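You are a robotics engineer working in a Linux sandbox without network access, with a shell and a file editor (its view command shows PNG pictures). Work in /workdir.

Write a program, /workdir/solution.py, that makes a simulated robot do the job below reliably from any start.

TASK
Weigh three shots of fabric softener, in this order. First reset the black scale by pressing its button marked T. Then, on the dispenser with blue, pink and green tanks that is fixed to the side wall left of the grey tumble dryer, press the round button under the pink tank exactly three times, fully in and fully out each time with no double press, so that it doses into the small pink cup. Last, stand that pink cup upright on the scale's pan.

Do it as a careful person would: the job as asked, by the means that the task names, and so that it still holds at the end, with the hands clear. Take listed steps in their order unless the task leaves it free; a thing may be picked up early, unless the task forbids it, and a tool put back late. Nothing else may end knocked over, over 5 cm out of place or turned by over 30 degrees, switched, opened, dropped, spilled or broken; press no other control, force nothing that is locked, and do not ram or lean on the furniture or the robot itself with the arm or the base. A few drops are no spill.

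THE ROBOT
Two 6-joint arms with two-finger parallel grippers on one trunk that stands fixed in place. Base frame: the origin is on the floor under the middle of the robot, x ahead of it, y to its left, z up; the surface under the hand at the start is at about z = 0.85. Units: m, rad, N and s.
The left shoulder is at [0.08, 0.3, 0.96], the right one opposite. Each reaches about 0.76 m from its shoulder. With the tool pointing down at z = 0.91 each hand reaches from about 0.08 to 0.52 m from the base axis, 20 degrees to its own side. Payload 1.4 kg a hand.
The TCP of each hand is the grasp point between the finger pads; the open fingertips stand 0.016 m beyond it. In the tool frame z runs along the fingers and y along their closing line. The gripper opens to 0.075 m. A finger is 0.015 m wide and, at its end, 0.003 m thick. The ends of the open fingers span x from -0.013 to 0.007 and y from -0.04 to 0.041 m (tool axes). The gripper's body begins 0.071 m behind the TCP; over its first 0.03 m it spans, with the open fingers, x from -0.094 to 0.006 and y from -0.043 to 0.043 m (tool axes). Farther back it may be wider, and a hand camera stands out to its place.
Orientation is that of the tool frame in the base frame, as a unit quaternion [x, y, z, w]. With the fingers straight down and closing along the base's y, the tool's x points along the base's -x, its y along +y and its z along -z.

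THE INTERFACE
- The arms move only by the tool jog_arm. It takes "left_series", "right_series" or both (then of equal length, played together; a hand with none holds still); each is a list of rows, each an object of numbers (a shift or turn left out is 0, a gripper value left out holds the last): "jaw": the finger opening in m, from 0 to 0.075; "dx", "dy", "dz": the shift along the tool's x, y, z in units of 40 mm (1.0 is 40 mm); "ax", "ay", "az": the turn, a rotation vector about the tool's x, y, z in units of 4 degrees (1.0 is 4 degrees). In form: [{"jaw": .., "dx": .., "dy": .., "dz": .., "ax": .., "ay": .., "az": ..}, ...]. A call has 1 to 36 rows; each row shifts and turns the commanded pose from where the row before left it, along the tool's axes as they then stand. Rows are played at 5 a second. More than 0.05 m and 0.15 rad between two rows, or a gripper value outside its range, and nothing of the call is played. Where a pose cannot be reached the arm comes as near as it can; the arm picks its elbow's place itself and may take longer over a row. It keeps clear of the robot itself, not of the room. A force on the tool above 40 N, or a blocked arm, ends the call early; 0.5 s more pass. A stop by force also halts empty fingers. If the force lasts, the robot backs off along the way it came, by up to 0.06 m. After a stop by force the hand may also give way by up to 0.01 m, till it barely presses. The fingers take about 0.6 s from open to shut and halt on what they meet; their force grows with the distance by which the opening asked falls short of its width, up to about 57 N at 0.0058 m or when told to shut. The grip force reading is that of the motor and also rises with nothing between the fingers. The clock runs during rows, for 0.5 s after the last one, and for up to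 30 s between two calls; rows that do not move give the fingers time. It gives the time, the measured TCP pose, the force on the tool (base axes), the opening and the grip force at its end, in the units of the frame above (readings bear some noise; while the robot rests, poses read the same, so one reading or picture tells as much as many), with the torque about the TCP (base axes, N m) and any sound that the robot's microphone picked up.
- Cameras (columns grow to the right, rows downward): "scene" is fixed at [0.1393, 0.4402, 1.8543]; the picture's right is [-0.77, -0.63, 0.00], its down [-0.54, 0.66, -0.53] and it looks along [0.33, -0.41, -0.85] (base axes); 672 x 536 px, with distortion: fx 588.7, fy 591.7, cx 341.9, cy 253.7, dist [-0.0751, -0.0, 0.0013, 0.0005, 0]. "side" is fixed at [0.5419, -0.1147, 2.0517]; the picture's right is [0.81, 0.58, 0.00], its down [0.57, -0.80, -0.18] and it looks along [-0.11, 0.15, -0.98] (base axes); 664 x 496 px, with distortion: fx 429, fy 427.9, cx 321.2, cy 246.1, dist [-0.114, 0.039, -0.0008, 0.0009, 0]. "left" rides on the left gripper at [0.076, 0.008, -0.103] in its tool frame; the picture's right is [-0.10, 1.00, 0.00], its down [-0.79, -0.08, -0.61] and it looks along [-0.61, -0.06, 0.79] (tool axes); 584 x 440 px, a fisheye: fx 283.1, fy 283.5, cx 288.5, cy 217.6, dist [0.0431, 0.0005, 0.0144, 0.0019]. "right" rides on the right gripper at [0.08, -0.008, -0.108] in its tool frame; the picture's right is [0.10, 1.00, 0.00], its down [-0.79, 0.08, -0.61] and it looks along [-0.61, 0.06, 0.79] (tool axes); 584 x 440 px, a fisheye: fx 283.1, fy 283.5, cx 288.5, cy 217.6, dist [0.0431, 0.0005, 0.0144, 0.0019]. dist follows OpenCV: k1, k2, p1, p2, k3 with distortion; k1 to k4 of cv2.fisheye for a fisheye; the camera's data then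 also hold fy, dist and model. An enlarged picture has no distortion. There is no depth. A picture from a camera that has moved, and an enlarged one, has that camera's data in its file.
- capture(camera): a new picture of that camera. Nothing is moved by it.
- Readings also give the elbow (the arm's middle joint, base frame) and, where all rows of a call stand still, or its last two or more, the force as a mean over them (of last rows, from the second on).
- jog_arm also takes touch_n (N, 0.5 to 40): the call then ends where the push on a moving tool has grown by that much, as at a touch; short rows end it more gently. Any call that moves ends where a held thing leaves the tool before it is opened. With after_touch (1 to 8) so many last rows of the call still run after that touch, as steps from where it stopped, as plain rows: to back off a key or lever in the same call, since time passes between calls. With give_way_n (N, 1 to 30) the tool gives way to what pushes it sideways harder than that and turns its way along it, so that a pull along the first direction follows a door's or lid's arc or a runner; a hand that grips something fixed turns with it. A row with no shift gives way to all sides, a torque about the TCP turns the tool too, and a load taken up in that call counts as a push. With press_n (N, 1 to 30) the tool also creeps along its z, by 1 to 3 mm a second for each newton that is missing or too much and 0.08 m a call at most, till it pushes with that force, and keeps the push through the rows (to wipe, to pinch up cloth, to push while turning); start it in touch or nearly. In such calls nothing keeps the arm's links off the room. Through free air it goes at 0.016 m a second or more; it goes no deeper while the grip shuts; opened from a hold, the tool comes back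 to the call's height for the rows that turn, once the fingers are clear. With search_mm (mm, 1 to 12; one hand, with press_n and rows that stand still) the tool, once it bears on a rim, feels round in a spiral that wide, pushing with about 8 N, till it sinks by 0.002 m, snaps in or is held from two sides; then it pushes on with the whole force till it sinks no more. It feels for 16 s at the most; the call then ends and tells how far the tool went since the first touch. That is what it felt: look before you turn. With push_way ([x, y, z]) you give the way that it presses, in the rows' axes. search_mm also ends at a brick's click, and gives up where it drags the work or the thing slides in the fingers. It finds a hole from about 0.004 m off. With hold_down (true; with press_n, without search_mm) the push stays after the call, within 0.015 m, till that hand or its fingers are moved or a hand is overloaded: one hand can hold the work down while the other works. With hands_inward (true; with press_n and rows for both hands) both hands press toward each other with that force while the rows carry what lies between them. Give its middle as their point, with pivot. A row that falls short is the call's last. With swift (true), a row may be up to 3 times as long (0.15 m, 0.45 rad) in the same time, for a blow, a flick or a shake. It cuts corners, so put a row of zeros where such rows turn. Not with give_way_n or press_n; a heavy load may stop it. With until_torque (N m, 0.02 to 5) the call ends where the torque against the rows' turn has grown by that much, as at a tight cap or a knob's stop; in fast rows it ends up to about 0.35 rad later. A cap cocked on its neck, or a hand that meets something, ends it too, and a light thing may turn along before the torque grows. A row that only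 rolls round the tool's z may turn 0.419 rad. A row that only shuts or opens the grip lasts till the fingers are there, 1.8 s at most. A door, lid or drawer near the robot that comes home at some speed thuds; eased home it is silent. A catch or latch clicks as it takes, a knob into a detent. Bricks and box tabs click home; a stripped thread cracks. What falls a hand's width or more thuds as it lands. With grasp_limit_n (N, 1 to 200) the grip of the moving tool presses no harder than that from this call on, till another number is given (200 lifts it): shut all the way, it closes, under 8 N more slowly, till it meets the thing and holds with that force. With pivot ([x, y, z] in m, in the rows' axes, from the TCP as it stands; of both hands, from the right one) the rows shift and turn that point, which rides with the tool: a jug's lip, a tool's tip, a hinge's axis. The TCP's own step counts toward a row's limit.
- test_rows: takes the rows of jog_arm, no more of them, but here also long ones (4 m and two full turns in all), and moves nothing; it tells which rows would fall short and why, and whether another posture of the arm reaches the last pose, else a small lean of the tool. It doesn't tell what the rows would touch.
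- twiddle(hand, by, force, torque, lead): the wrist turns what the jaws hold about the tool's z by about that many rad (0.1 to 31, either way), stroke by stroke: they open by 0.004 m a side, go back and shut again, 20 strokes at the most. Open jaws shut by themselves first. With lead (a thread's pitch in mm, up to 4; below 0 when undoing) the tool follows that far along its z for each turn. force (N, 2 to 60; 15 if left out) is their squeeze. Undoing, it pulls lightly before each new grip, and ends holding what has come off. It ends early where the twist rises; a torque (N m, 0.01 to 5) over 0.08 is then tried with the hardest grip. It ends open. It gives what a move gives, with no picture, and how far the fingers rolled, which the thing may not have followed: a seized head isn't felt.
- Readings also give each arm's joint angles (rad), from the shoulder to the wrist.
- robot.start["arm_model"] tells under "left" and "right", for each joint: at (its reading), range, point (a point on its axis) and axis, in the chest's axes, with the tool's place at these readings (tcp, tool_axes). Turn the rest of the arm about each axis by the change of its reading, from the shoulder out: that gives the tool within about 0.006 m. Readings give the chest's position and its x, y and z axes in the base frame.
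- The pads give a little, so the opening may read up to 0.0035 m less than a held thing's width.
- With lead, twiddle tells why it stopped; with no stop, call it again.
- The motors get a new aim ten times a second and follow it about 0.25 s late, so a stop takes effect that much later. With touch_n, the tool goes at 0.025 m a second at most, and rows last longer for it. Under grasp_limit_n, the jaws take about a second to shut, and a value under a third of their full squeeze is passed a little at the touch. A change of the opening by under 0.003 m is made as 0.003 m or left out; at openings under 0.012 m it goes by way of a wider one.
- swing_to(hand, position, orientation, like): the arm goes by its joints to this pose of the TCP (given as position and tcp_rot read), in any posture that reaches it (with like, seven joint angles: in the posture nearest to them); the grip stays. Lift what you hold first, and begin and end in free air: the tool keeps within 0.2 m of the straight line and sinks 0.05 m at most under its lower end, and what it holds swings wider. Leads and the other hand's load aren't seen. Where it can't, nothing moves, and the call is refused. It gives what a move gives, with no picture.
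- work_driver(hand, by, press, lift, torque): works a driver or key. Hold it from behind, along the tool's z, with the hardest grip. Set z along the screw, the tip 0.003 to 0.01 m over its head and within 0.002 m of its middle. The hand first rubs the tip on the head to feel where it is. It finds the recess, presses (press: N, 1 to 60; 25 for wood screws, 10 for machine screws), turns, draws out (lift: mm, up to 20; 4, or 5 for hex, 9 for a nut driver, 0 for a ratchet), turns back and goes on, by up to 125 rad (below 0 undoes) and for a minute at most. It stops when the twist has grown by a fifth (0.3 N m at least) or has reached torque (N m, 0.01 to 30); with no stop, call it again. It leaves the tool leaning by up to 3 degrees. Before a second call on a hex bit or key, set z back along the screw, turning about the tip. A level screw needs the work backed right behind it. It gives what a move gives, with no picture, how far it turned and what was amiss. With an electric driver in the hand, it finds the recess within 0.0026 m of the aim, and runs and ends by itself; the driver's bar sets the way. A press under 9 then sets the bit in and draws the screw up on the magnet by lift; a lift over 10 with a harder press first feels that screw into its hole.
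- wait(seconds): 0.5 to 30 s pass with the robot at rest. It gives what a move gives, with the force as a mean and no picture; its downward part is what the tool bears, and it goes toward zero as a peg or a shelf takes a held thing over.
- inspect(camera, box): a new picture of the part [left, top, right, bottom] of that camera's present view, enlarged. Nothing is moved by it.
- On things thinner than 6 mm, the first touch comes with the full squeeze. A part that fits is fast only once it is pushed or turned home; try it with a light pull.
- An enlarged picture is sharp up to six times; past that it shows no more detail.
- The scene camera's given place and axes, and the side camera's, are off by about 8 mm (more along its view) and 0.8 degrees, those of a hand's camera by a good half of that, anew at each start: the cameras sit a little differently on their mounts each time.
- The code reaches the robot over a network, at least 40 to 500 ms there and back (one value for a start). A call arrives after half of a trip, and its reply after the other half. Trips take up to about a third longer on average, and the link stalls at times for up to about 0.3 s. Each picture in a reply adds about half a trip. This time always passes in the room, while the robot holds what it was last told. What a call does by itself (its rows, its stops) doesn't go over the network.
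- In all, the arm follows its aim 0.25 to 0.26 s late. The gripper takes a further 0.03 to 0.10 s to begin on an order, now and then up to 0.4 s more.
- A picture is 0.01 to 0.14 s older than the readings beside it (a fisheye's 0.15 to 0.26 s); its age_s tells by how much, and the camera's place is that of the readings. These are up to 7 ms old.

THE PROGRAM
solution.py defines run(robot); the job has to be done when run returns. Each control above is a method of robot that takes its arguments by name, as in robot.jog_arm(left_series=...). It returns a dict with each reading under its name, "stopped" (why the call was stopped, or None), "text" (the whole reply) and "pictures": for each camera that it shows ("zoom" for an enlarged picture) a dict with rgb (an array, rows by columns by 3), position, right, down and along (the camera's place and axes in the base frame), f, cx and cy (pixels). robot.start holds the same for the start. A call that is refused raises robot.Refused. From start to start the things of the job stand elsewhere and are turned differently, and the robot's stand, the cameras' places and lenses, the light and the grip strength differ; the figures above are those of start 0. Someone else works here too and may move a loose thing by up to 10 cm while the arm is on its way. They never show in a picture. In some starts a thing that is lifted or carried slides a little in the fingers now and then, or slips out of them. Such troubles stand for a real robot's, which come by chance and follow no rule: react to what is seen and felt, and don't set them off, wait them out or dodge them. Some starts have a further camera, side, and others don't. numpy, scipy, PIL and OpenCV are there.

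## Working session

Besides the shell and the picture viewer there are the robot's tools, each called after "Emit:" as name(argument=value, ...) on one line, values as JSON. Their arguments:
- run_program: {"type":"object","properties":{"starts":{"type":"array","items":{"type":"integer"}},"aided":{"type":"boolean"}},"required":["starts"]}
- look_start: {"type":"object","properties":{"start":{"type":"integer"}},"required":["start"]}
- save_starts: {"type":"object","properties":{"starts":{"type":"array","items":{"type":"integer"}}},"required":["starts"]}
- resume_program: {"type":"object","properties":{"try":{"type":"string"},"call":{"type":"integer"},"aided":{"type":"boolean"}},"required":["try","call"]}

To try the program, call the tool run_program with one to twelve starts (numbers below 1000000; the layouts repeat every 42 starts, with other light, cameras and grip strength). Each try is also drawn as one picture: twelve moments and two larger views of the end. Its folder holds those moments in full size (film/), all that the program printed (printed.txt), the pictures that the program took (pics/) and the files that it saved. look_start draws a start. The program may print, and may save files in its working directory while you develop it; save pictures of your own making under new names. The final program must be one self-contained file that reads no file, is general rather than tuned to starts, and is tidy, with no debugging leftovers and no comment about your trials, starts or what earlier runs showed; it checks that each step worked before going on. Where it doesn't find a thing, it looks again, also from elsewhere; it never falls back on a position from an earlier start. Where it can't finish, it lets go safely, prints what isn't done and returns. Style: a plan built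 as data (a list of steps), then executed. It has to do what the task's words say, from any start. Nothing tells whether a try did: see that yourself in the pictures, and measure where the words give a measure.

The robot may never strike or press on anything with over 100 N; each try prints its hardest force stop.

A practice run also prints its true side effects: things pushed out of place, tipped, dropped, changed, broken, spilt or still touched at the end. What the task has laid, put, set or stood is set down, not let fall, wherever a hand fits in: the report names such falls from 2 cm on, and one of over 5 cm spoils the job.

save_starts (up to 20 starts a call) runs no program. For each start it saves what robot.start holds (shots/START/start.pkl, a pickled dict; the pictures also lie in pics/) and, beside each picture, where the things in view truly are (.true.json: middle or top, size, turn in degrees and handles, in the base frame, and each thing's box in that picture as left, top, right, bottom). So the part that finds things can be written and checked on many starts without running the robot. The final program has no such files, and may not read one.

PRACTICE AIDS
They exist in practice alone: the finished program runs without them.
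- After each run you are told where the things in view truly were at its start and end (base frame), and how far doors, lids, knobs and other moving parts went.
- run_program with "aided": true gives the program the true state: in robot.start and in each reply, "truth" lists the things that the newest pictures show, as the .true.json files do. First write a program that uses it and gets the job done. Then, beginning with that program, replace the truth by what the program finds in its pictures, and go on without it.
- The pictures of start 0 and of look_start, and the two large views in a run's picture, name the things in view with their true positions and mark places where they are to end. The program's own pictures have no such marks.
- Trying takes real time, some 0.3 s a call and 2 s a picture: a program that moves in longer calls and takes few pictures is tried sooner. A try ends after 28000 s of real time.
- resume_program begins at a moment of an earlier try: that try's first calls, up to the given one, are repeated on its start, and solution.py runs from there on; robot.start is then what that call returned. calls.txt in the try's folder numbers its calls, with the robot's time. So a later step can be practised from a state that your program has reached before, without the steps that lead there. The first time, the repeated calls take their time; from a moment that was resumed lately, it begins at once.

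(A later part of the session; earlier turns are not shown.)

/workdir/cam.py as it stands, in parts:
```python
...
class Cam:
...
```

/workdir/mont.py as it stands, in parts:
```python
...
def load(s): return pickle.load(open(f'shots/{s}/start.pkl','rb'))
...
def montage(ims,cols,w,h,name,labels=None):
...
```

```bash
cd /workdir; sed -e ':a;N;$!ba;s/\n    / | /g' runs/005_start0/printed.txt | sed "s/stop None \[\]//; s/'name': 'softener cup', //; s/'size': \[0.06, 0.057, 0.06\], //; s/rot \[[^]]*\]//" | cut -c1-220 | sed -n '3,112p'
```

```text
T0 t 4.1 p [ 0.5432 -0.2273  0.9169] cmd-p [-2.8247  0.7259 -3.5436]  f [5.6 0.3 2.5] gap 0.0  | now -0.0 []
T1 t 5.0 p [ 0.5426 -0.2274  0.9132] cmd-p [-2.2247  0.8259 -3.8436]  f [ 0.  -0.3  1.9] gap 0.0  | now -0.0 []
T2 t 5.8 p [ 0.5426 -0.2275  0.9111] cmd-p [-2.2247  0.9259 -5.7436]  f [ 0.6 -1.1  1.8] gap 0.0  | now -0.0 []
T3 t 6.7 p [ 0.5432 -0.2274  0.9075] cmd-p [-2.8247  0.8259 -6.1436]  f [-0.9  0.3  2.8] gap 0.0  | now -0.0 []
T4 t 7.6 p [ 0.5419 -0.2275  0.9026] cmd-p [-1.5247  0.9259 -5.2436]  f [-0.1  0.1  1.8] gap 0.0  | now -0.0 []
T5 t 8.4 p [ 0.5421 -0.2274  0.8985] cmd-p [-1.7247  0.8259 -5.1436]  f [ 0.3 -0.4  2. ] gap 0.0  | now -0.0 []
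T6 t 9.3 p [ 0.5411 -0.2279  0.8936] cmd-p [-0.7247  1.3259 -4.2436]  f [ 3.  -0.4  2.3] gap 0.0  | now -0.0 []
T7 t 10.1 p [ 0.5416 -0.2276  0.89  ] cmd-p [-1.2247  1.0259 -4.6436]  f [-0.2  0.7  1.7] gap 0.0  | now -0.0 []
T8 t 11.0 p [ 0.5416 -0.2276  0.8874] cmd-p [-1.2247  1.0259 -6.0436]  f [-0.6  0.3  1.8] gap 0.0  | now -0.0 []
T9 t 11.8 p [ 0.5422 -0.2277  0.8832] cmd-p [-1.8247  1.1259 -5.8436]  f [ 0.6 -0.4  2. ] gap 0.0  | now -0.0 []
T10 t 12.7 p [ 0.5425 -0.2278  0.8803] cmd-p [-2.1247  1.2259 -6.9436]  f [-0.3 -0.8  2.5] gap 0.0  | now 0.0002 []
T11 t 13.6 p [ 0.5422 -0.2274  0.8789] cmd-p [-1.8247  0.8259 -9.5436]  f [0.3 0.2 3.1] gap 0.0  | now 0.0017 ['heard: click']
T+ t 14.5 p [ 0.5424 -0.2276  0.8784] cmd-p [ -2.0247   1.0259 -14.0436]  f [-0.2 -0.5  5.5] gap 0.0  | now 0.002 []
Tup t 15.7 p [ 0.5392 -0.2272  0.9297] cmd-p [1.1753 0.6259 7.6564]  f [ 3.1 -0.5 -1.9] gap 0.0  | now -0.0 []
away t 18.6 p [ 0.354  -0.4536  1.0197] cmd-p [-4.   3.6  0.3]  f [ 4.2 -1.2  2.6] gap 0.075 
Lup t 20.2 p [0.2996 0.2517 0.9989] cmd-p [ 0.4 -1.7  1.1]  f [2.5 0.4 0.3] gap 0.0 
Lview t 22.6 p [0.4479 0.1983 1.1698] cmd-p [ 2.034 -2.366  2.2  ]  f [-2.9  4.9 -5. ] gap 0.0 
Lview3 t 24.3 p [0.5329 0.2798 1.1708] cmd-p [1.8868 0.9868 1.2   ]  f [-1.9 -0.9  0.5] gap 0.0 
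B0 t 25.1 p [0.5345 0.284  1.1699] cmd-p [3.8223 0.3223 2.1   ]  f [-4.4  0.  -2.6] gap 0.0  | now -0.0 []
B1 t 26.0 p [0.5381 0.2869 1.17  ] cmd-p [3.7579 0.9579 2.    ]  f [-1.9 -0.2 -0.6] gap 0.0  | now -0.0 []
B2 t 26.8 p [0.5423 0.2909 1.1696] cmd-p [3.0934 0.4934 2.4   ]  f [-5.   0.3 -3. ] gap 0.0  | now -0.0 []
B3 t 27.7 p [0.546  0.2937 1.1693] cmd-p [2.9289 1.2289 2.7   ]  f [-4.6  1.8 -2.6] gap 0.0  | now -0.0 []
B4 t 28.6 p [0.5482 0.2961 1.1696] cmd-p [4.2645 2.3645 2.4   ]  f [-5.  -0.3 -2.9] gap 0.0  | now 0.0031 ['heard: click']
B+ t 29.5 p [0.5504 0.298  1.1695] cmd-p [7.7213 6.1213 2.5   ]  f [-5.3 -3.4 -1. ] gap 0.0  | now 0.005 []
Bout t 30.5 p [0.537  0.2833 1.1667] cmd-p [-2.2132 -2.5132  5.3   ]  f [ 5.8 -1.3  2.7] gap 0.0  | now -0.0 []
B0 t 31.4 p [0.5378 0.2847 1.1672] cmd-p [ 0.5223 -0.3777  4.8   ]  f [-2.   0.8 -0.3] gap 0.0  | now -0.0 []
B1 t 32.2 p [0.5392 0.2874 1.1687] cmd-p [2.6579 0.4579 3.3   ]  f [-5.   0.  -2.4] gap 0.0  | now -0.0 []
B2 t 33.1 p [0.5423 0.2914 1.1693] cmd-p [ 3.0934 -0.0066  2.7   ]  f [-5.3  1.4 -1.4] gap 0.0  | now -0.0 []
B3 t 34.0 p [0.5456 0.2948 1.1696] cmd-p [3.3289 0.1289 2.4   ]  f [-4.4  1.5 -2.1] gap 0.0  | now 0.0005 []
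B4 t 34.8 p [0.5482 0.2962 1.1696] cmd-p [4.2645 2.2645 2.4   ]  f [-5.1  0.8 -2.4] gap 0.0  | now 0.0031 ['heard: click']
B+ t 35.7 p [0.5501 0.2983 1.1694] cmd-p [8.0213 5.8213 2.6   ]  f [-10.6  -0.9  -4.3] gap 0.0  | now 0.005 []
Bout t 36.7 p [0.5395 0.2805 1.164 ] cmd-p [-4.7132  0.2868  8.    ]  f [ 5.9 -1.9  1.9] gap 0.0  | now -0.0 []
B0 t 37.5 p [0.5409 0.2823 1.1642] cmd-p [-2.5777  2.0223  7.8   ]  f [-0.1 -0.8 -0.5] gap 0.0  | now -0.0 []
B1 t 38.4 p [0.5427 0.2868 1.1661] cmd-p [-0.8421  1.0579  5.9   ]  f [-4.2  0.5 -2.2] gap 0.0  | now -0.0 []
B2 t 39.3 p [0.5445 0.2909 1.1685] cmd-p [0.8934 0.4934 3.5   ]  f [-5.7  0.2 -3.4] gap 0.0  | now -0.0 []
B3 t 40.1 p [0.5475 0.294  1.1687] cmd-p [1.4289 0.9289 3.3   ]  f [-5.2  0.1 -3.3] gap 0.0  | now 0.0011 []
B4 t 41.0 p [0.5498 0.2963 1.1688] cmd-p [2.6645 2.1645 3.2   ]  f [-6.8  0.3 -3.6] gap 0.0  | now 0.0041 ['heard: click']
B+ t 41.8 p [0.551  0.2973 1.1687] cmd-p [7.1213 6.8213 3.3   ]  f [-12.7  -2.4  -5.1] gap 0.0  | now 0.005 []
Bout t 42.9 p [0.5385 0.2816 1.168 ] cmd-p [-3.7132 -0.8132  4.    ]  f [ 5.2 -1.7  1.8] gap 0.0  | now -0.0 []
Lback t 44.1 p [0.4736 0.2163 1.1658] cmd-p [-2.4528  0.8472  6.2   ]  f [ 0.9  1.1 -3.1] gap 0.075 
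Lcupview t 45.6 p [0.4855 0.2654 1.1076] cmd-p [-1.1025  1.6     2.4   ]  f [ 4.9 -4.   3.3] gap 0.075 
Lpre t 47.3 p [0.5127 0.278  1.038 ] cmd-p [-2.3218  4.     -3.    ]  f [ 3.4 -2.4  3. ] gap 0.075 
Lpre+ t 48.2 p [0.5107 0.2839 1.0312] cmd-p [-2.6436  2.1     0.8   ]  f [ 1.3 -1.3  1.1] gap 0.075 
Lpre+ t 49.0 p [0.5104 0.2825 1.0315] cmd-p [-2.6653  1.6     4.3   ]  f [ 1.2  0.4 -1.4] gap 0.075 
Lin t 50.9 p [0.5684 0.3139 1.0353] cmd-p [ 2.6  3.1 -0.3]  f [-6.8  0.  -1.1] gap 0.075 
Lin+ t 51.7 p [0.5718 0.3173 1.0354] cmd-p [ 1.8  2.8 -0.7]  f [-3.7  0.3 -0.3] gap 0.075 
Lclose t 54.0 p [0.5722 0.3174 1.0355] cmd-p [ 1.4  2.7 -0.8]  f [-2.  -0.3  0.8] gap 0.058 
[] 14.6
Llift t 56.0 p [0.5741 0.3181 1.042 ] cmd-p [-0.5  2.  12.7]  f [-1.4 -1.  -2.6] gap 0.0578 
Lout t 58.5 p [0.4745 0.2596 1.0534] cmd-p [-4.823  0.5    1.3  ]  f [ 4.6 -1.2 -0.5] gap 0.0578 
{'centre': [0.473, 0.261, 1.048], 'yaw': -135.0, 'tilt': 0, 'foot_top_z': [1.018, 1.079]}
Lmid t 61.7 p [0.477  0.0555 1.0133] cmd-p [ 3.  -5.5  6.7]  f [-4.3  3.3 -0.6] gap 0.0578 
Lover t 66.0 p [ 0.4545 -0.2919  0.9267] cmd-p [-3.561  -3.4553 -1.7   ]  f [-6.6 11.3 -0.1] gap 0.057 
Lover+ t 66.8 p [ 0.4504 -0.2948  0.9259] cmd-p [-3.0219 -4.0107 -2.6   ]  f [-0.9  2.4  0.5] gap 0.057 
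{'centre': [0.451, -0.294, 0.913], 'yaw': 137.0, 'tilt': 2, 'foot_top_z': [0.882, 0.945]}
D0 t 68.7 p [ 0.45   -0.2946  0.9203] cmd-p [-2.6219 -4.2107 -1.    ]  f [-3.   3.8  1.1] gap 0.057  | {'centre': [0.451, -0.294, 0.908], 'yaw': 137.0, 'tilt': 3, 'foot_top_z': [0.876, 0.94]} []
D1 t 69.5 p [ 0.45   -0.2944  0.9138] cmd-p [-2.6219 -4.4107  1.5   ]  f [-3.5  5.3  0.8] gap 0.057  | {'centre': [0.451, -0.294, 0.902], 'yaw': 137.0, 'tilt': 3, 'foot_top_z': [0.869, 0.934]} []
D2 t 70.4 p [ 0.4499 -0.295   0.9136] cmd-p [-2.5219 -3.8107 -2.3   ]  f [ 1.9 -0.7  0.4] gap 0.057  | {'centre': [0.451, -0.295, 0.901], 'yaw': 137.0, 'tilt': 3, 'foot_top_z': [0.869, 0.933]} []
D3 t 71.3 p [ 0.4505 -0.2959  0.9135] cmd-p [-3.1219 -2.9107 -6.2   ]  f [0.8 0.8 2.2] gap 0.057  | {'centre': [0.452, -0.295, 0.902], 'yaw': 137.0, 'tilt': 2, 'foot_top_z': [0.87, 0.933]} []
D4 t 72.1 p [ 0.4503 -0.296   0.908 ] cmd-p [-2.9219 -2.8107 -4.7   ]  f [-0.3  1.   1.6] gap 0.057  | {'centre': [0.451, -0.295, 0.896], 'yaw': 137.0, 'tilt': 3, 'foot_top_z': [0.864, 0.928]} []
D5 t 73.0 p [ 0.4503 -0.2962  0.9057] cmd-p [-2.9219 -2.6107 -6.4   ]  f [0.  0.6 0.5] gap 0.057  | {'centre': [0.452, -0.296, 0.894], 'yaw': 137.0, 'tilt': 2, 'foot_top_z': [0.862, 0.925]} []
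D6 t 73.8 p [ 0.4489 -0.2975  0.9001] cmd-p [-1.5219 -1.3107 -4.8   ]  f [0.2 1.8 1.2] gap 0.057  | {'centre': [0.45, -0.296, 0.888], 'yaw': 137.0, 'tilt': 3, 'foot_top_z': [0.856, 0.92]} []
D7 t 74.7 p [ 0.4492 -0.2978  0.8985] cmd-p [-1.8219 -1.0107 -7.2   ]  f [-0.2  1.   1.6] gap 0.057  | {'centre': [0.45, -0.297, 0.887], 'yaw': 137.0, 'tilt': 2, 'foot_top_z': [0.855, 0.918]} []
D8 t 75.6 p [ 0.449  -0.2979  0.8933] cmd-p [-1.6219 -0.9107 -6.    ]  f [-0.2  2.   1.4] gap 0.057  | {'centre': [0.451, -0.297, 0.881], 'yaw': 137.0, 'tilt': 2, 'foot_top_z': [0.849, 0.913]} []
D9 t 76.5 p [ 0.4502 -0.2985  0.8924] cmd-p [-2.8219 -0.3107 -9.1   ]  f [-0.9  0.7  3.4] gap 0.057  | {'centre': [0.451, -0.298, 0.881], 'yaw': 137.0, 'tilt': 2, 'foot_top_z': [0.849, 0.912]} []
D10 t 77.3 p [ 0.4504 -0.2992  0.8925] cmd-p [ -3.0219   0.3893 -13.2   ]  f [-1.5  3.1  2. ] gap 0.057  | {'centre': [0.452, -0.299, 0.881], 'yaw': 137.0, 'tilt': 2, 'foot_top_z': [0.85, 0.912]} []
D11 t 78.2 p [ 0.4508 -0.3002  0.8923] cmd-p [ -3.4219   1.3893 -17.    ]  f [-1.4  3.   3.6] gap 0.057  | {'centre': [0.452, -0.3, 0.881], 'yaw': 137.0, 'tilt': 2, 'foot_top_z': [0.85, 0.912]} []
D12 t 79.1 p [ 0.4506 -0.3008  0.892 ] cmd-p [ -3.2219   1.9893 -20.7   ]  f [-0.9  3.2  2.8] gap 0.057  | {'centre': [0.453, -0.3, 0.881], 'yaw': 137.0, 'tilt': 2, 'foot_top_z': [0.85, 0.912]} []
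D13 t 79.9 p [ 0.4518 -0.3015  0.8918] cmd-p [ -4.4219   2.6893 -24.5   ]  f [-1.7  4.1  3.8] gap 0.057  | {'centre': [0.453, -0.301, 0.881], 'yaw': 137.0, 'tilt': 2, 'foot_top_z': [0.85, 0.912]} []
Lopen t 81.9 p [ 0.4524 -0.3016  0.8939] cmd-p [ -5.0219   2.7893 -26.6   ]  f [ 1.1 -0.9  0.2] gap 0.075 
Lout t 84.0 p [ 0.3982 -0.2175  0.8955] cmd-p [-0.6889 -0.5105  8.4   ]  f [ 4.4 -5.1 -3. ] gap 0.075 
Lpark t 87.4 p [0.4022 0.1503 1.0039] cmd-p [-2.2 -0.3 -3.9]  f [ 1.6 -2.8 -0.3] gap 0.075 
Rview t 89.7 p [ 0.3933 -0.3014  0.9991] cmd-p [-1.5828 -0.2881  2.323 ]  f [-1.  -0.2 -1.1] gap 0.075 
Rpre t 91.7 p [ 0.4006 -0.3007  0.9306] cmd-p [-1.2224 -1.0271  2.3951]  f [ 4.3 -1.3  1.5] gap 0.075 
Rpre+ t 92.5 p [ 0.4007 -0.3011  0.9347] cmd-p [-2.5448 -1.6542  0.6903]  f [ 3.1 -1.1  0.8] gap 0.075 
Rpre+ t 93.4 p [ 0.3993 -0.3019  0.9325] cmd-p [-2.4672 -1.4813  1.1854]  f [1.7 0.6 1.3] gap 0.075 
Rin t 95.3 p [ 0.4483 -0.3031  0.8833] cmd-p [4.7 1.1 4.7]  f [-3.3  0.4  1.9] gap 0.075 
Rin+ t 96.2 p [ 0.4565 -0.3024  0.8893] cmd-p [1.2 1.5 3.4]  f [-6.2 -0.4 -0.9] gap 0.075 
Rin+ t 97.0 p [ 0.457  -0.3018  0.8894] cmd-p [-2.8  1.3  2. ]  f [ 1.3 -0.8  0.1] gap 0.075 
Rclose t 99.3 p [ 0.4561 -0.3019  0.8886] cmd-p [-1.9  1.4  2.8]  f [ 1.6  0.3 -0.3] gap 0.057 
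[] 13.1
Rlift t 101.5 p [ 0.4526 -0.3016  0.9524] cmd-p [1.6 1.1 9. ]  f [-1.2 -0.2 -3.2] gap 0.057 
Rover t 104.8 p [ 0.656  -0.2626  0.9389] cmd-p [ 0.   2.6 -0.9]  f [-12.3  -1.1  -1.8] gap 0.057 
Rover+ t 105.7 p [ 0.6558 -0.2596  0.9391] cmd-p [ 0.2  2.2 -2. ]  f [-3.1 -0.9  1.1] gap 0.057 
{'centre': [0.652, -0.26, 0.93], 'yaw': 141.0, 'tilt': 0, 'foot_top_z': [0.899, 0.96]}
D0 t 107.0 p [ 0.6566 -0.2592  0.9389] cmd-p [-0.6  1.8 -5.8]  f [-2.1 -0.8  1.6] gap 0.057  | {'centre': [0.653, -0.26, 0.93], 'yaw': 141.0, 'tilt': 0, 'foot_top_z': [0.899, 0.96]} []
D1 t 107.9 p [ 0.6557 -0.2593  0.9341] cmd-p [ 0.3  1.9 -5. ]  f [ 0.  -0.6  1.5] gap 0.057  | {'centre': [0.652, -0.26, 0.925], 'yaw': 141.0, 'tilt': 0, 'foot_top_z': [0.894, 0.955]} []
D2 t 109.0 p [ 0.6549 -0.2594  0.9293] cmd-p [ 1.1  2.  -4.2]  f [-6.8 -1.9  0.3] gap 0.057  | {'centre': [0.651, -0.26, 0.92], 'yaw': 141.0, 'tilt': 0, 'foot_top_z': [0.89, 0.95]} []
D3 t 109.8 p [ 0.6549 -0.2595  0.9267] cmd-p [ 1.1  2.1 -5.6]  f [0.  0.  2.2] gap 0.057  | {'centre': [0.651, -0.26, 0.917], 'yaw': 141.0, 'tilt': 0, 'foot_top_z': [0.887, 0.947]} []
D4 t 110.7 p [ 0.6532 -0.2594  0.9216] cmd-p [ 2.8  2.  -4.5]  f [0.7 0.  2.1] gap 0.057  | {'centre': [0.65, -0.26, 0.912], 'yaw': 141.0, 'tilt': 0, 'foot_top_z': [0.881, 0.942]} []
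D5 t 111.5 p [ 0.6544 -0.2595  0.919 ] cmd-p [ 1.6  2.1 -5.9]  f [-1.1 -0.4  1.5] gap 0.057  | {'centre': [0.651, -0.26, 0.909], 'yaw': 141.0, 'tilt': 0, 'foot_top_z': [0.879, 0.94]} []
D6 t 112.4 p [ 0.6547 -0.2594  0.9146] cmd-p [ 1.3  2.  -5.5]  f [ 1.3 -0.5  2.7] gap 0.057  | {'centre': [0.651, -0.26, 0.905], 'yaw': 141.0, 'tilt': 0, 'foot_top_z': [0.875, 0.936]} []
D7 t 113.3 p [ 0.6551 -0.2596  0.91  ] cmd-p [ 0.9  2.2 -4.9]  f [0.4 0.6 2.8] gap 0.057  | {'centre': [0.651, -0.26, 0.9], 'yaw': 141.0, 'tilt': 0, 'foot_top_z': [0.87, 0.931]} []
D8 t 114.2 p [ 0.6566 -0.2594  0.9078] cmd-p [-0.6  2.  -6.7]  f [2.5 0.7 1.8] gap 0.057  | {'centre': [0.653, -0.26, 0.898], 'yaw': 141.0, 'tilt': 0, 'foot_top_z': [0.868, 0.929]} []
D9 t 115.1 p [ 0.6586 -0.2591  0.9079] cmd-p [ -2.6   1.7 -10.8]  f [ 4.7 -0.4  2.4] gap 0.057  | {'centre': [0.655, -0.259, 0.898], 'yaw': 141.0, 'tilt': 0, 'foot_top_z': [0.868, 0.929]} []
D10 t 116.0 p [ 0.6603 -0.2585  0.9072] cmd-p [ -4.3   1.1 -14.1]  f [-1.  -1.3  3. ] gap 0.057  | {'centre': [0.657, -0.259, 0.898], 'yaw': 141.0, 'tilt': 0, 'foot_top_z': [0.868, 0.929]} []
D11 t 116.9 p [ 0.6628 -0.2583  0.9071] cmd-p [ -6.8   0.9 -18. ]  f [1.8 0.1 3.9] gap 0.057  | {'centre': [0.659, -0.259, 0.898], 'yaw': 141.0, 'tilt': 0, 'foot_top_z': [0.868, 0.929]} []
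Ropen t 118.2 p [ 0.6615 -0.2584  0.9043] cmd-p [ -5.5   1.  -15.2]  f [ 0.4 -0.8  1.7] gap 0.075 
Rout t 120.4 p [ 0.5888 -0.2644  0.9656] cmd-p [-3.7325  0.8703  2.9788]  f [ 4.2  0.1 -0.9] gap 0.075 
Rout t 121.9 p [ 0.5062 -0.2645  1.0152] cmd-p [-1.1325  0.9703  3.3788]  f [ 1.7 -0.8 -0.1] gap 0.075 
```

View /workdir/runs/005_start0/film.png

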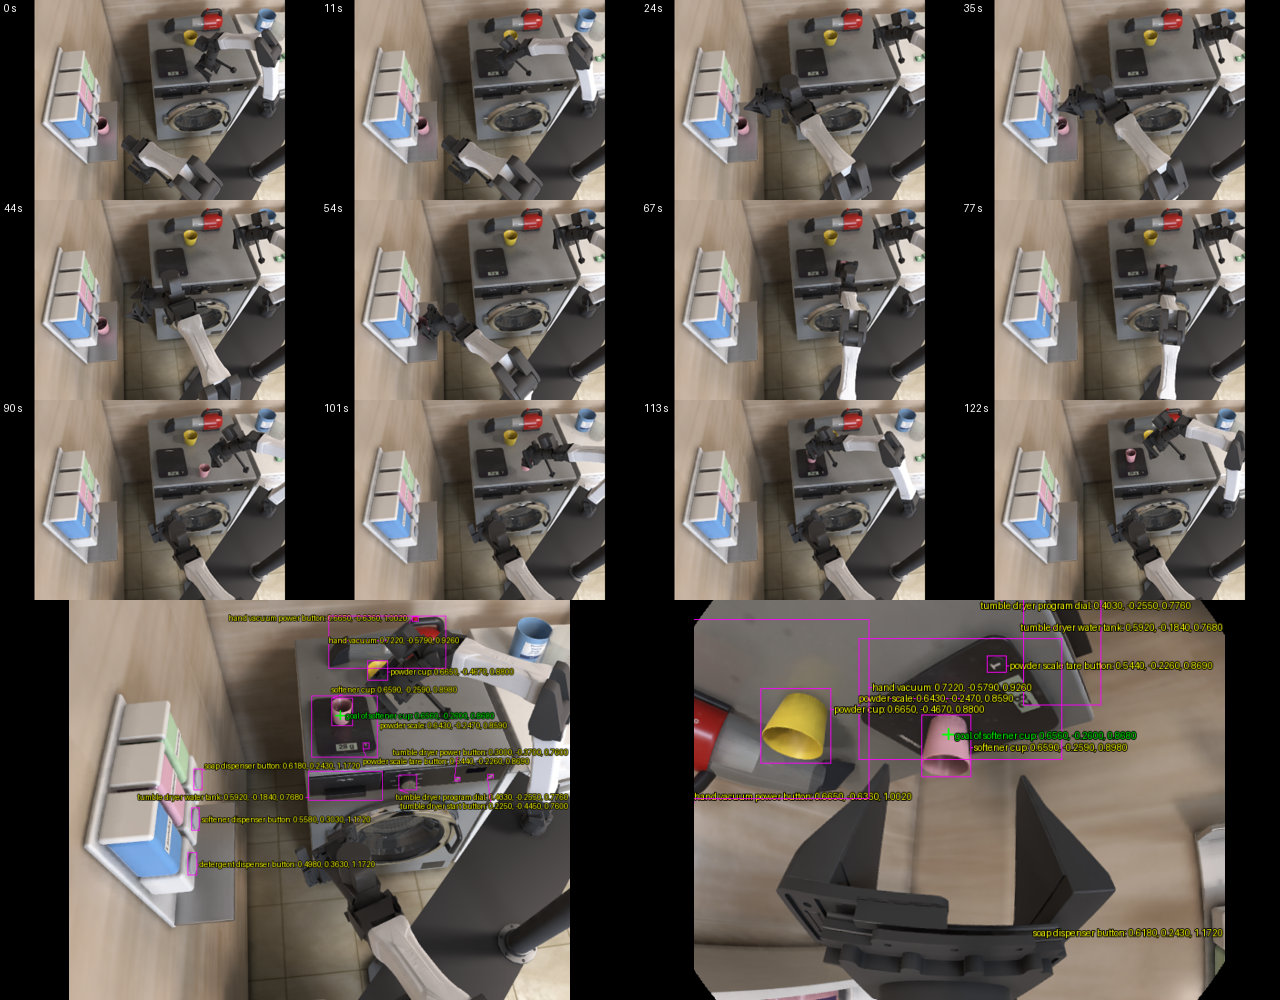

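```bash
cd /workdir; cat > sheet.py <<'E'
import sys,pickle,numpy as np,cv2
from mont import montage
L=pickle.load(open(sys.argv[1]+'/log.pkl','rb'))
ims=[];lab=[];prev=''
for i,(tag,r) in enumerate(L):
    for n,p in r['pictures'].items():
        ims.append(p['rgb']);lab.append(f'{i} {prev} {n}')
    if not r['pictures']:prev=tag
for k in range(0,len(ims),12):
    montage(ims[k:k+12],4,490,370,f'my/sheet{k//12}.png',lab[k:k+12])
print(len(ims))
E
python3 sheet.py runs/005_start0
```

```text
31
```

View /workdir/my/sheet0.png

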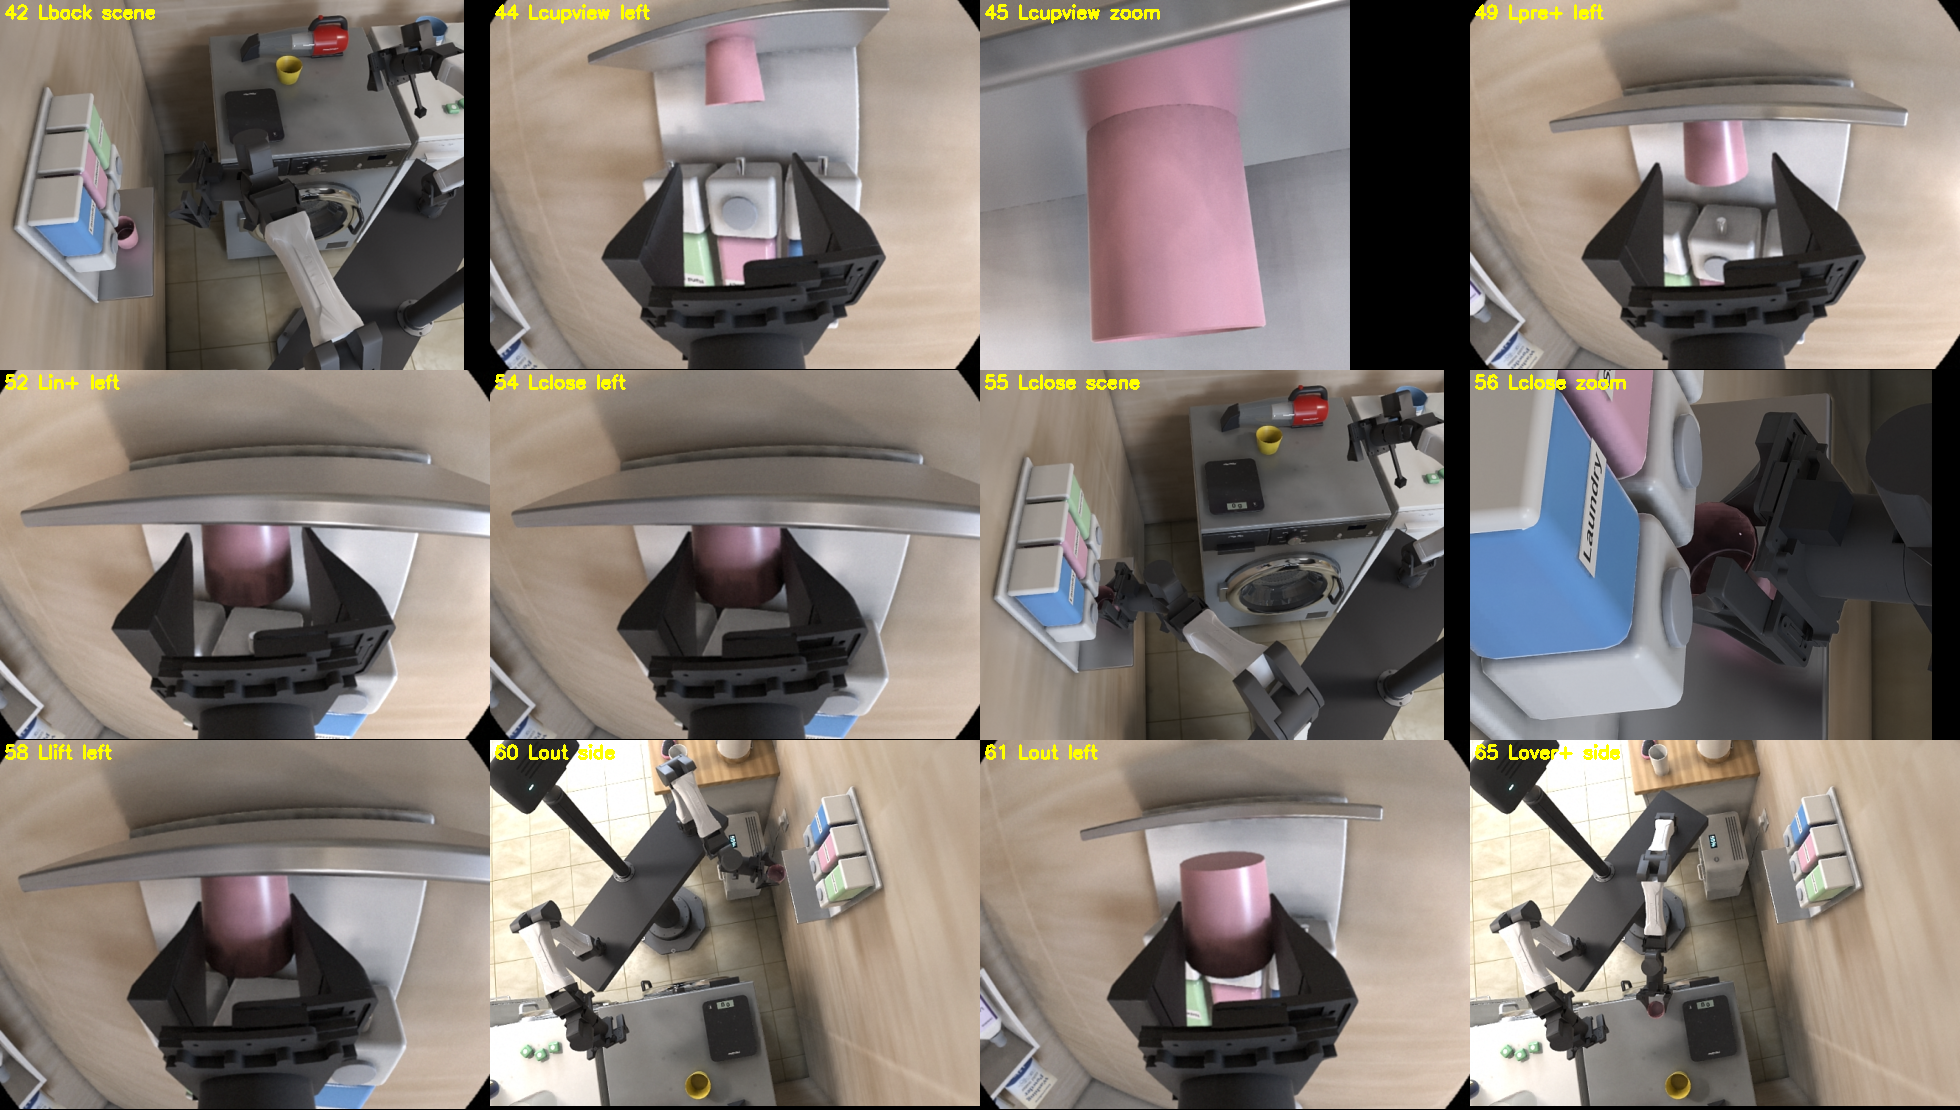

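View /workdir/my/sheet1.png

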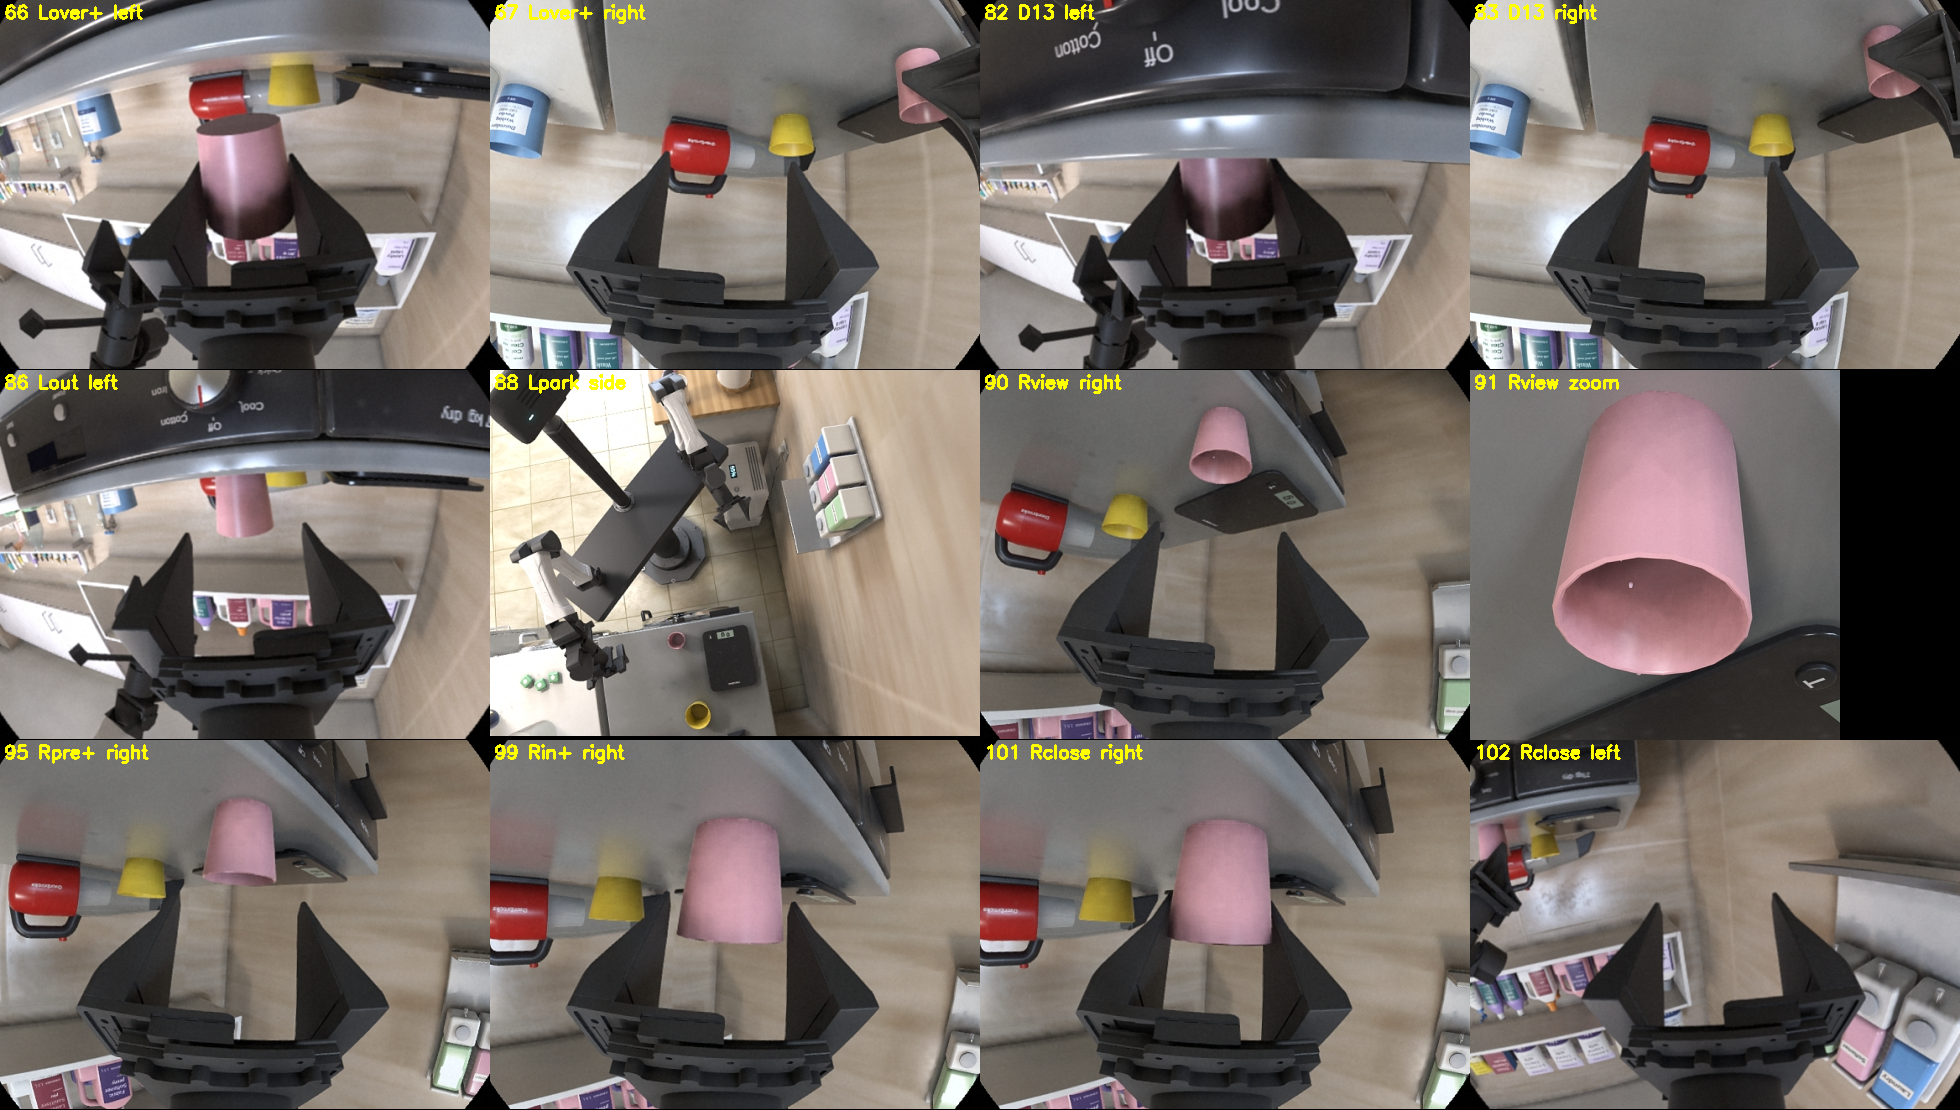

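```bash
cd /workdir; cat > t2.py <<'E'
from mont import *; from cam import *
from scipy.spatial.transform import Rotation as Rot
np.set_printoptions(precision=4,suppress=True,linewidth=160)
for s in range(0,32,4):
    S=load(s)
    for h in ('left','right'):
        C=Cam(S['pictures'][h]);R=Rot.from_quat(S[h+'_tcp_rot']).as_matrix();p=np.array(S[h+'_position'])
        print(s,h,R.T@(C.c-p),R.T@C.R[:,2],C.f,C.o,C.k,S[h+'_finger_gap'])
ss=list(range(12))
montage([load(s)['pictures']['left']['rgb'][160:440,100:500] for s in ss[:6]]+[load(s)['pictures']['right']['rgb'][160:440,80:480] for s in ss[:6]],3,640,448,'my/f.png',ss[:6]*2)
E
python3 t2.py
```

```text
0 left [ 0.0747  0.0059 -0.1039] [-0.6081 -0.0604  0.7916] [283.1 283.5] [288.5 217.6] [0.0431 0.0005 0.0144 0.0019] 0.075
0 right [ 0.0799 -0.0064 -0.1069] [-0.6087  0.0584  0.7912] [283.1 283.5] [288.5 217.6] [0.0431 0.0005 0.0144 0.0019] 0.075
4 left [ 0.0793  0.006  -0.1079] [-0.6097 -0.0595  0.7904] [283.1 283.5] [288.5 217.6] [0.0431 0.0005 0.0144 0.0019] 0.0749
4 right [ 0.0795 -0.0064 -0.1073] [-0.6093  0.0587  0.7908] [283.1 283.5] [288.5 217.6] [0.0431 0.0005 0.0144 0.0019] 0.0749
8 left [ 0.0785  0.0059 -0.1083] [-0.6091 -0.0617  0.7907] [283.1 283.5] [288.5 217.6] [0.0431 0.0005 0.0144 0.0019] 0.0751
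8 right [ 0.0798 -0.0065 -0.1075] [-0.61    0.057   0.7903] [283.1 283.5] [288.5 217.6] [0.0431 0.0005 0.0144 0.0019] 0.0751
12 left [ 0.0812  0.0076 -0.1083] [-0.6089 -0.0596  0.791 ] [283.1 283.5] [288.5 217.6] [0.0431 0.0005 0.0144 0.0019] 0.0749
12 right [ 0.079  -0.0083 -0.1073] [-0.6097  0.0588  0.7905] [283.1 283.5] [288.5 217.6] [0.0431 0.0005 0.0144 0.0019] 0.0749
16 left [ 0.0811  0.009  -0.1082] [-0.6082 -0.0604  0.7915] [283.1 283.5] [288.5 217.6] [0.0431 0.0005 0.0144 0.0019] 0.075
16 right [ 0.0794 -0.0089 -0.1073] [-0.6086  0.0595  0.7913] [283.1 283.5] [288.5 217.6] [0.0431 0.0005 0.0144 0.0019] 0.075
20 left [ 0.0812  0.0061 -0.1081] [-0.6088 -0.0597  0.7911] [283.1 283.5] [288.5 217.6] [0.0431 0.0005 0.0144 0.0019] 0.075
20 right [ 0.0783 -0.0077 -0.1073] [-0.6092  0.0607  0.7907] [283.1 283.5] [288.5 217.6] [0.0431 0.0005 0.0144 0.0019] 0.075
24 left [ 0.0777  0.0082 -0.1082] [-0.6094 -0.0602  0.7906] [283.1 283.5] [288.5 217.6] [0.0431 0.0005 0.0144 0.0019] 0.075
24 right [ 0.0812 -0.0068 -0.1076] [-0.6092  0.0579  0.7909] [283.1 283.5] [288.5 217.6] [0.0431 0.0005 0.0144 0.0019] 0.075
28 left [ 0.0791  0.01   -0.1082] [-0.6104 -0.0595  0.7899] [283.1 283.5] [288.5 217.6] [0.0431 0.0005 0.0144 0.0019] 0.0752
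28 right [ 0.0809 -0.0081 -0.1076] [-0.6089  0.0586  0.7911] [283.1 283.5] [288.5 217.6] [0.0431 0.0005 0.0144 0.0019] 0.0752
```

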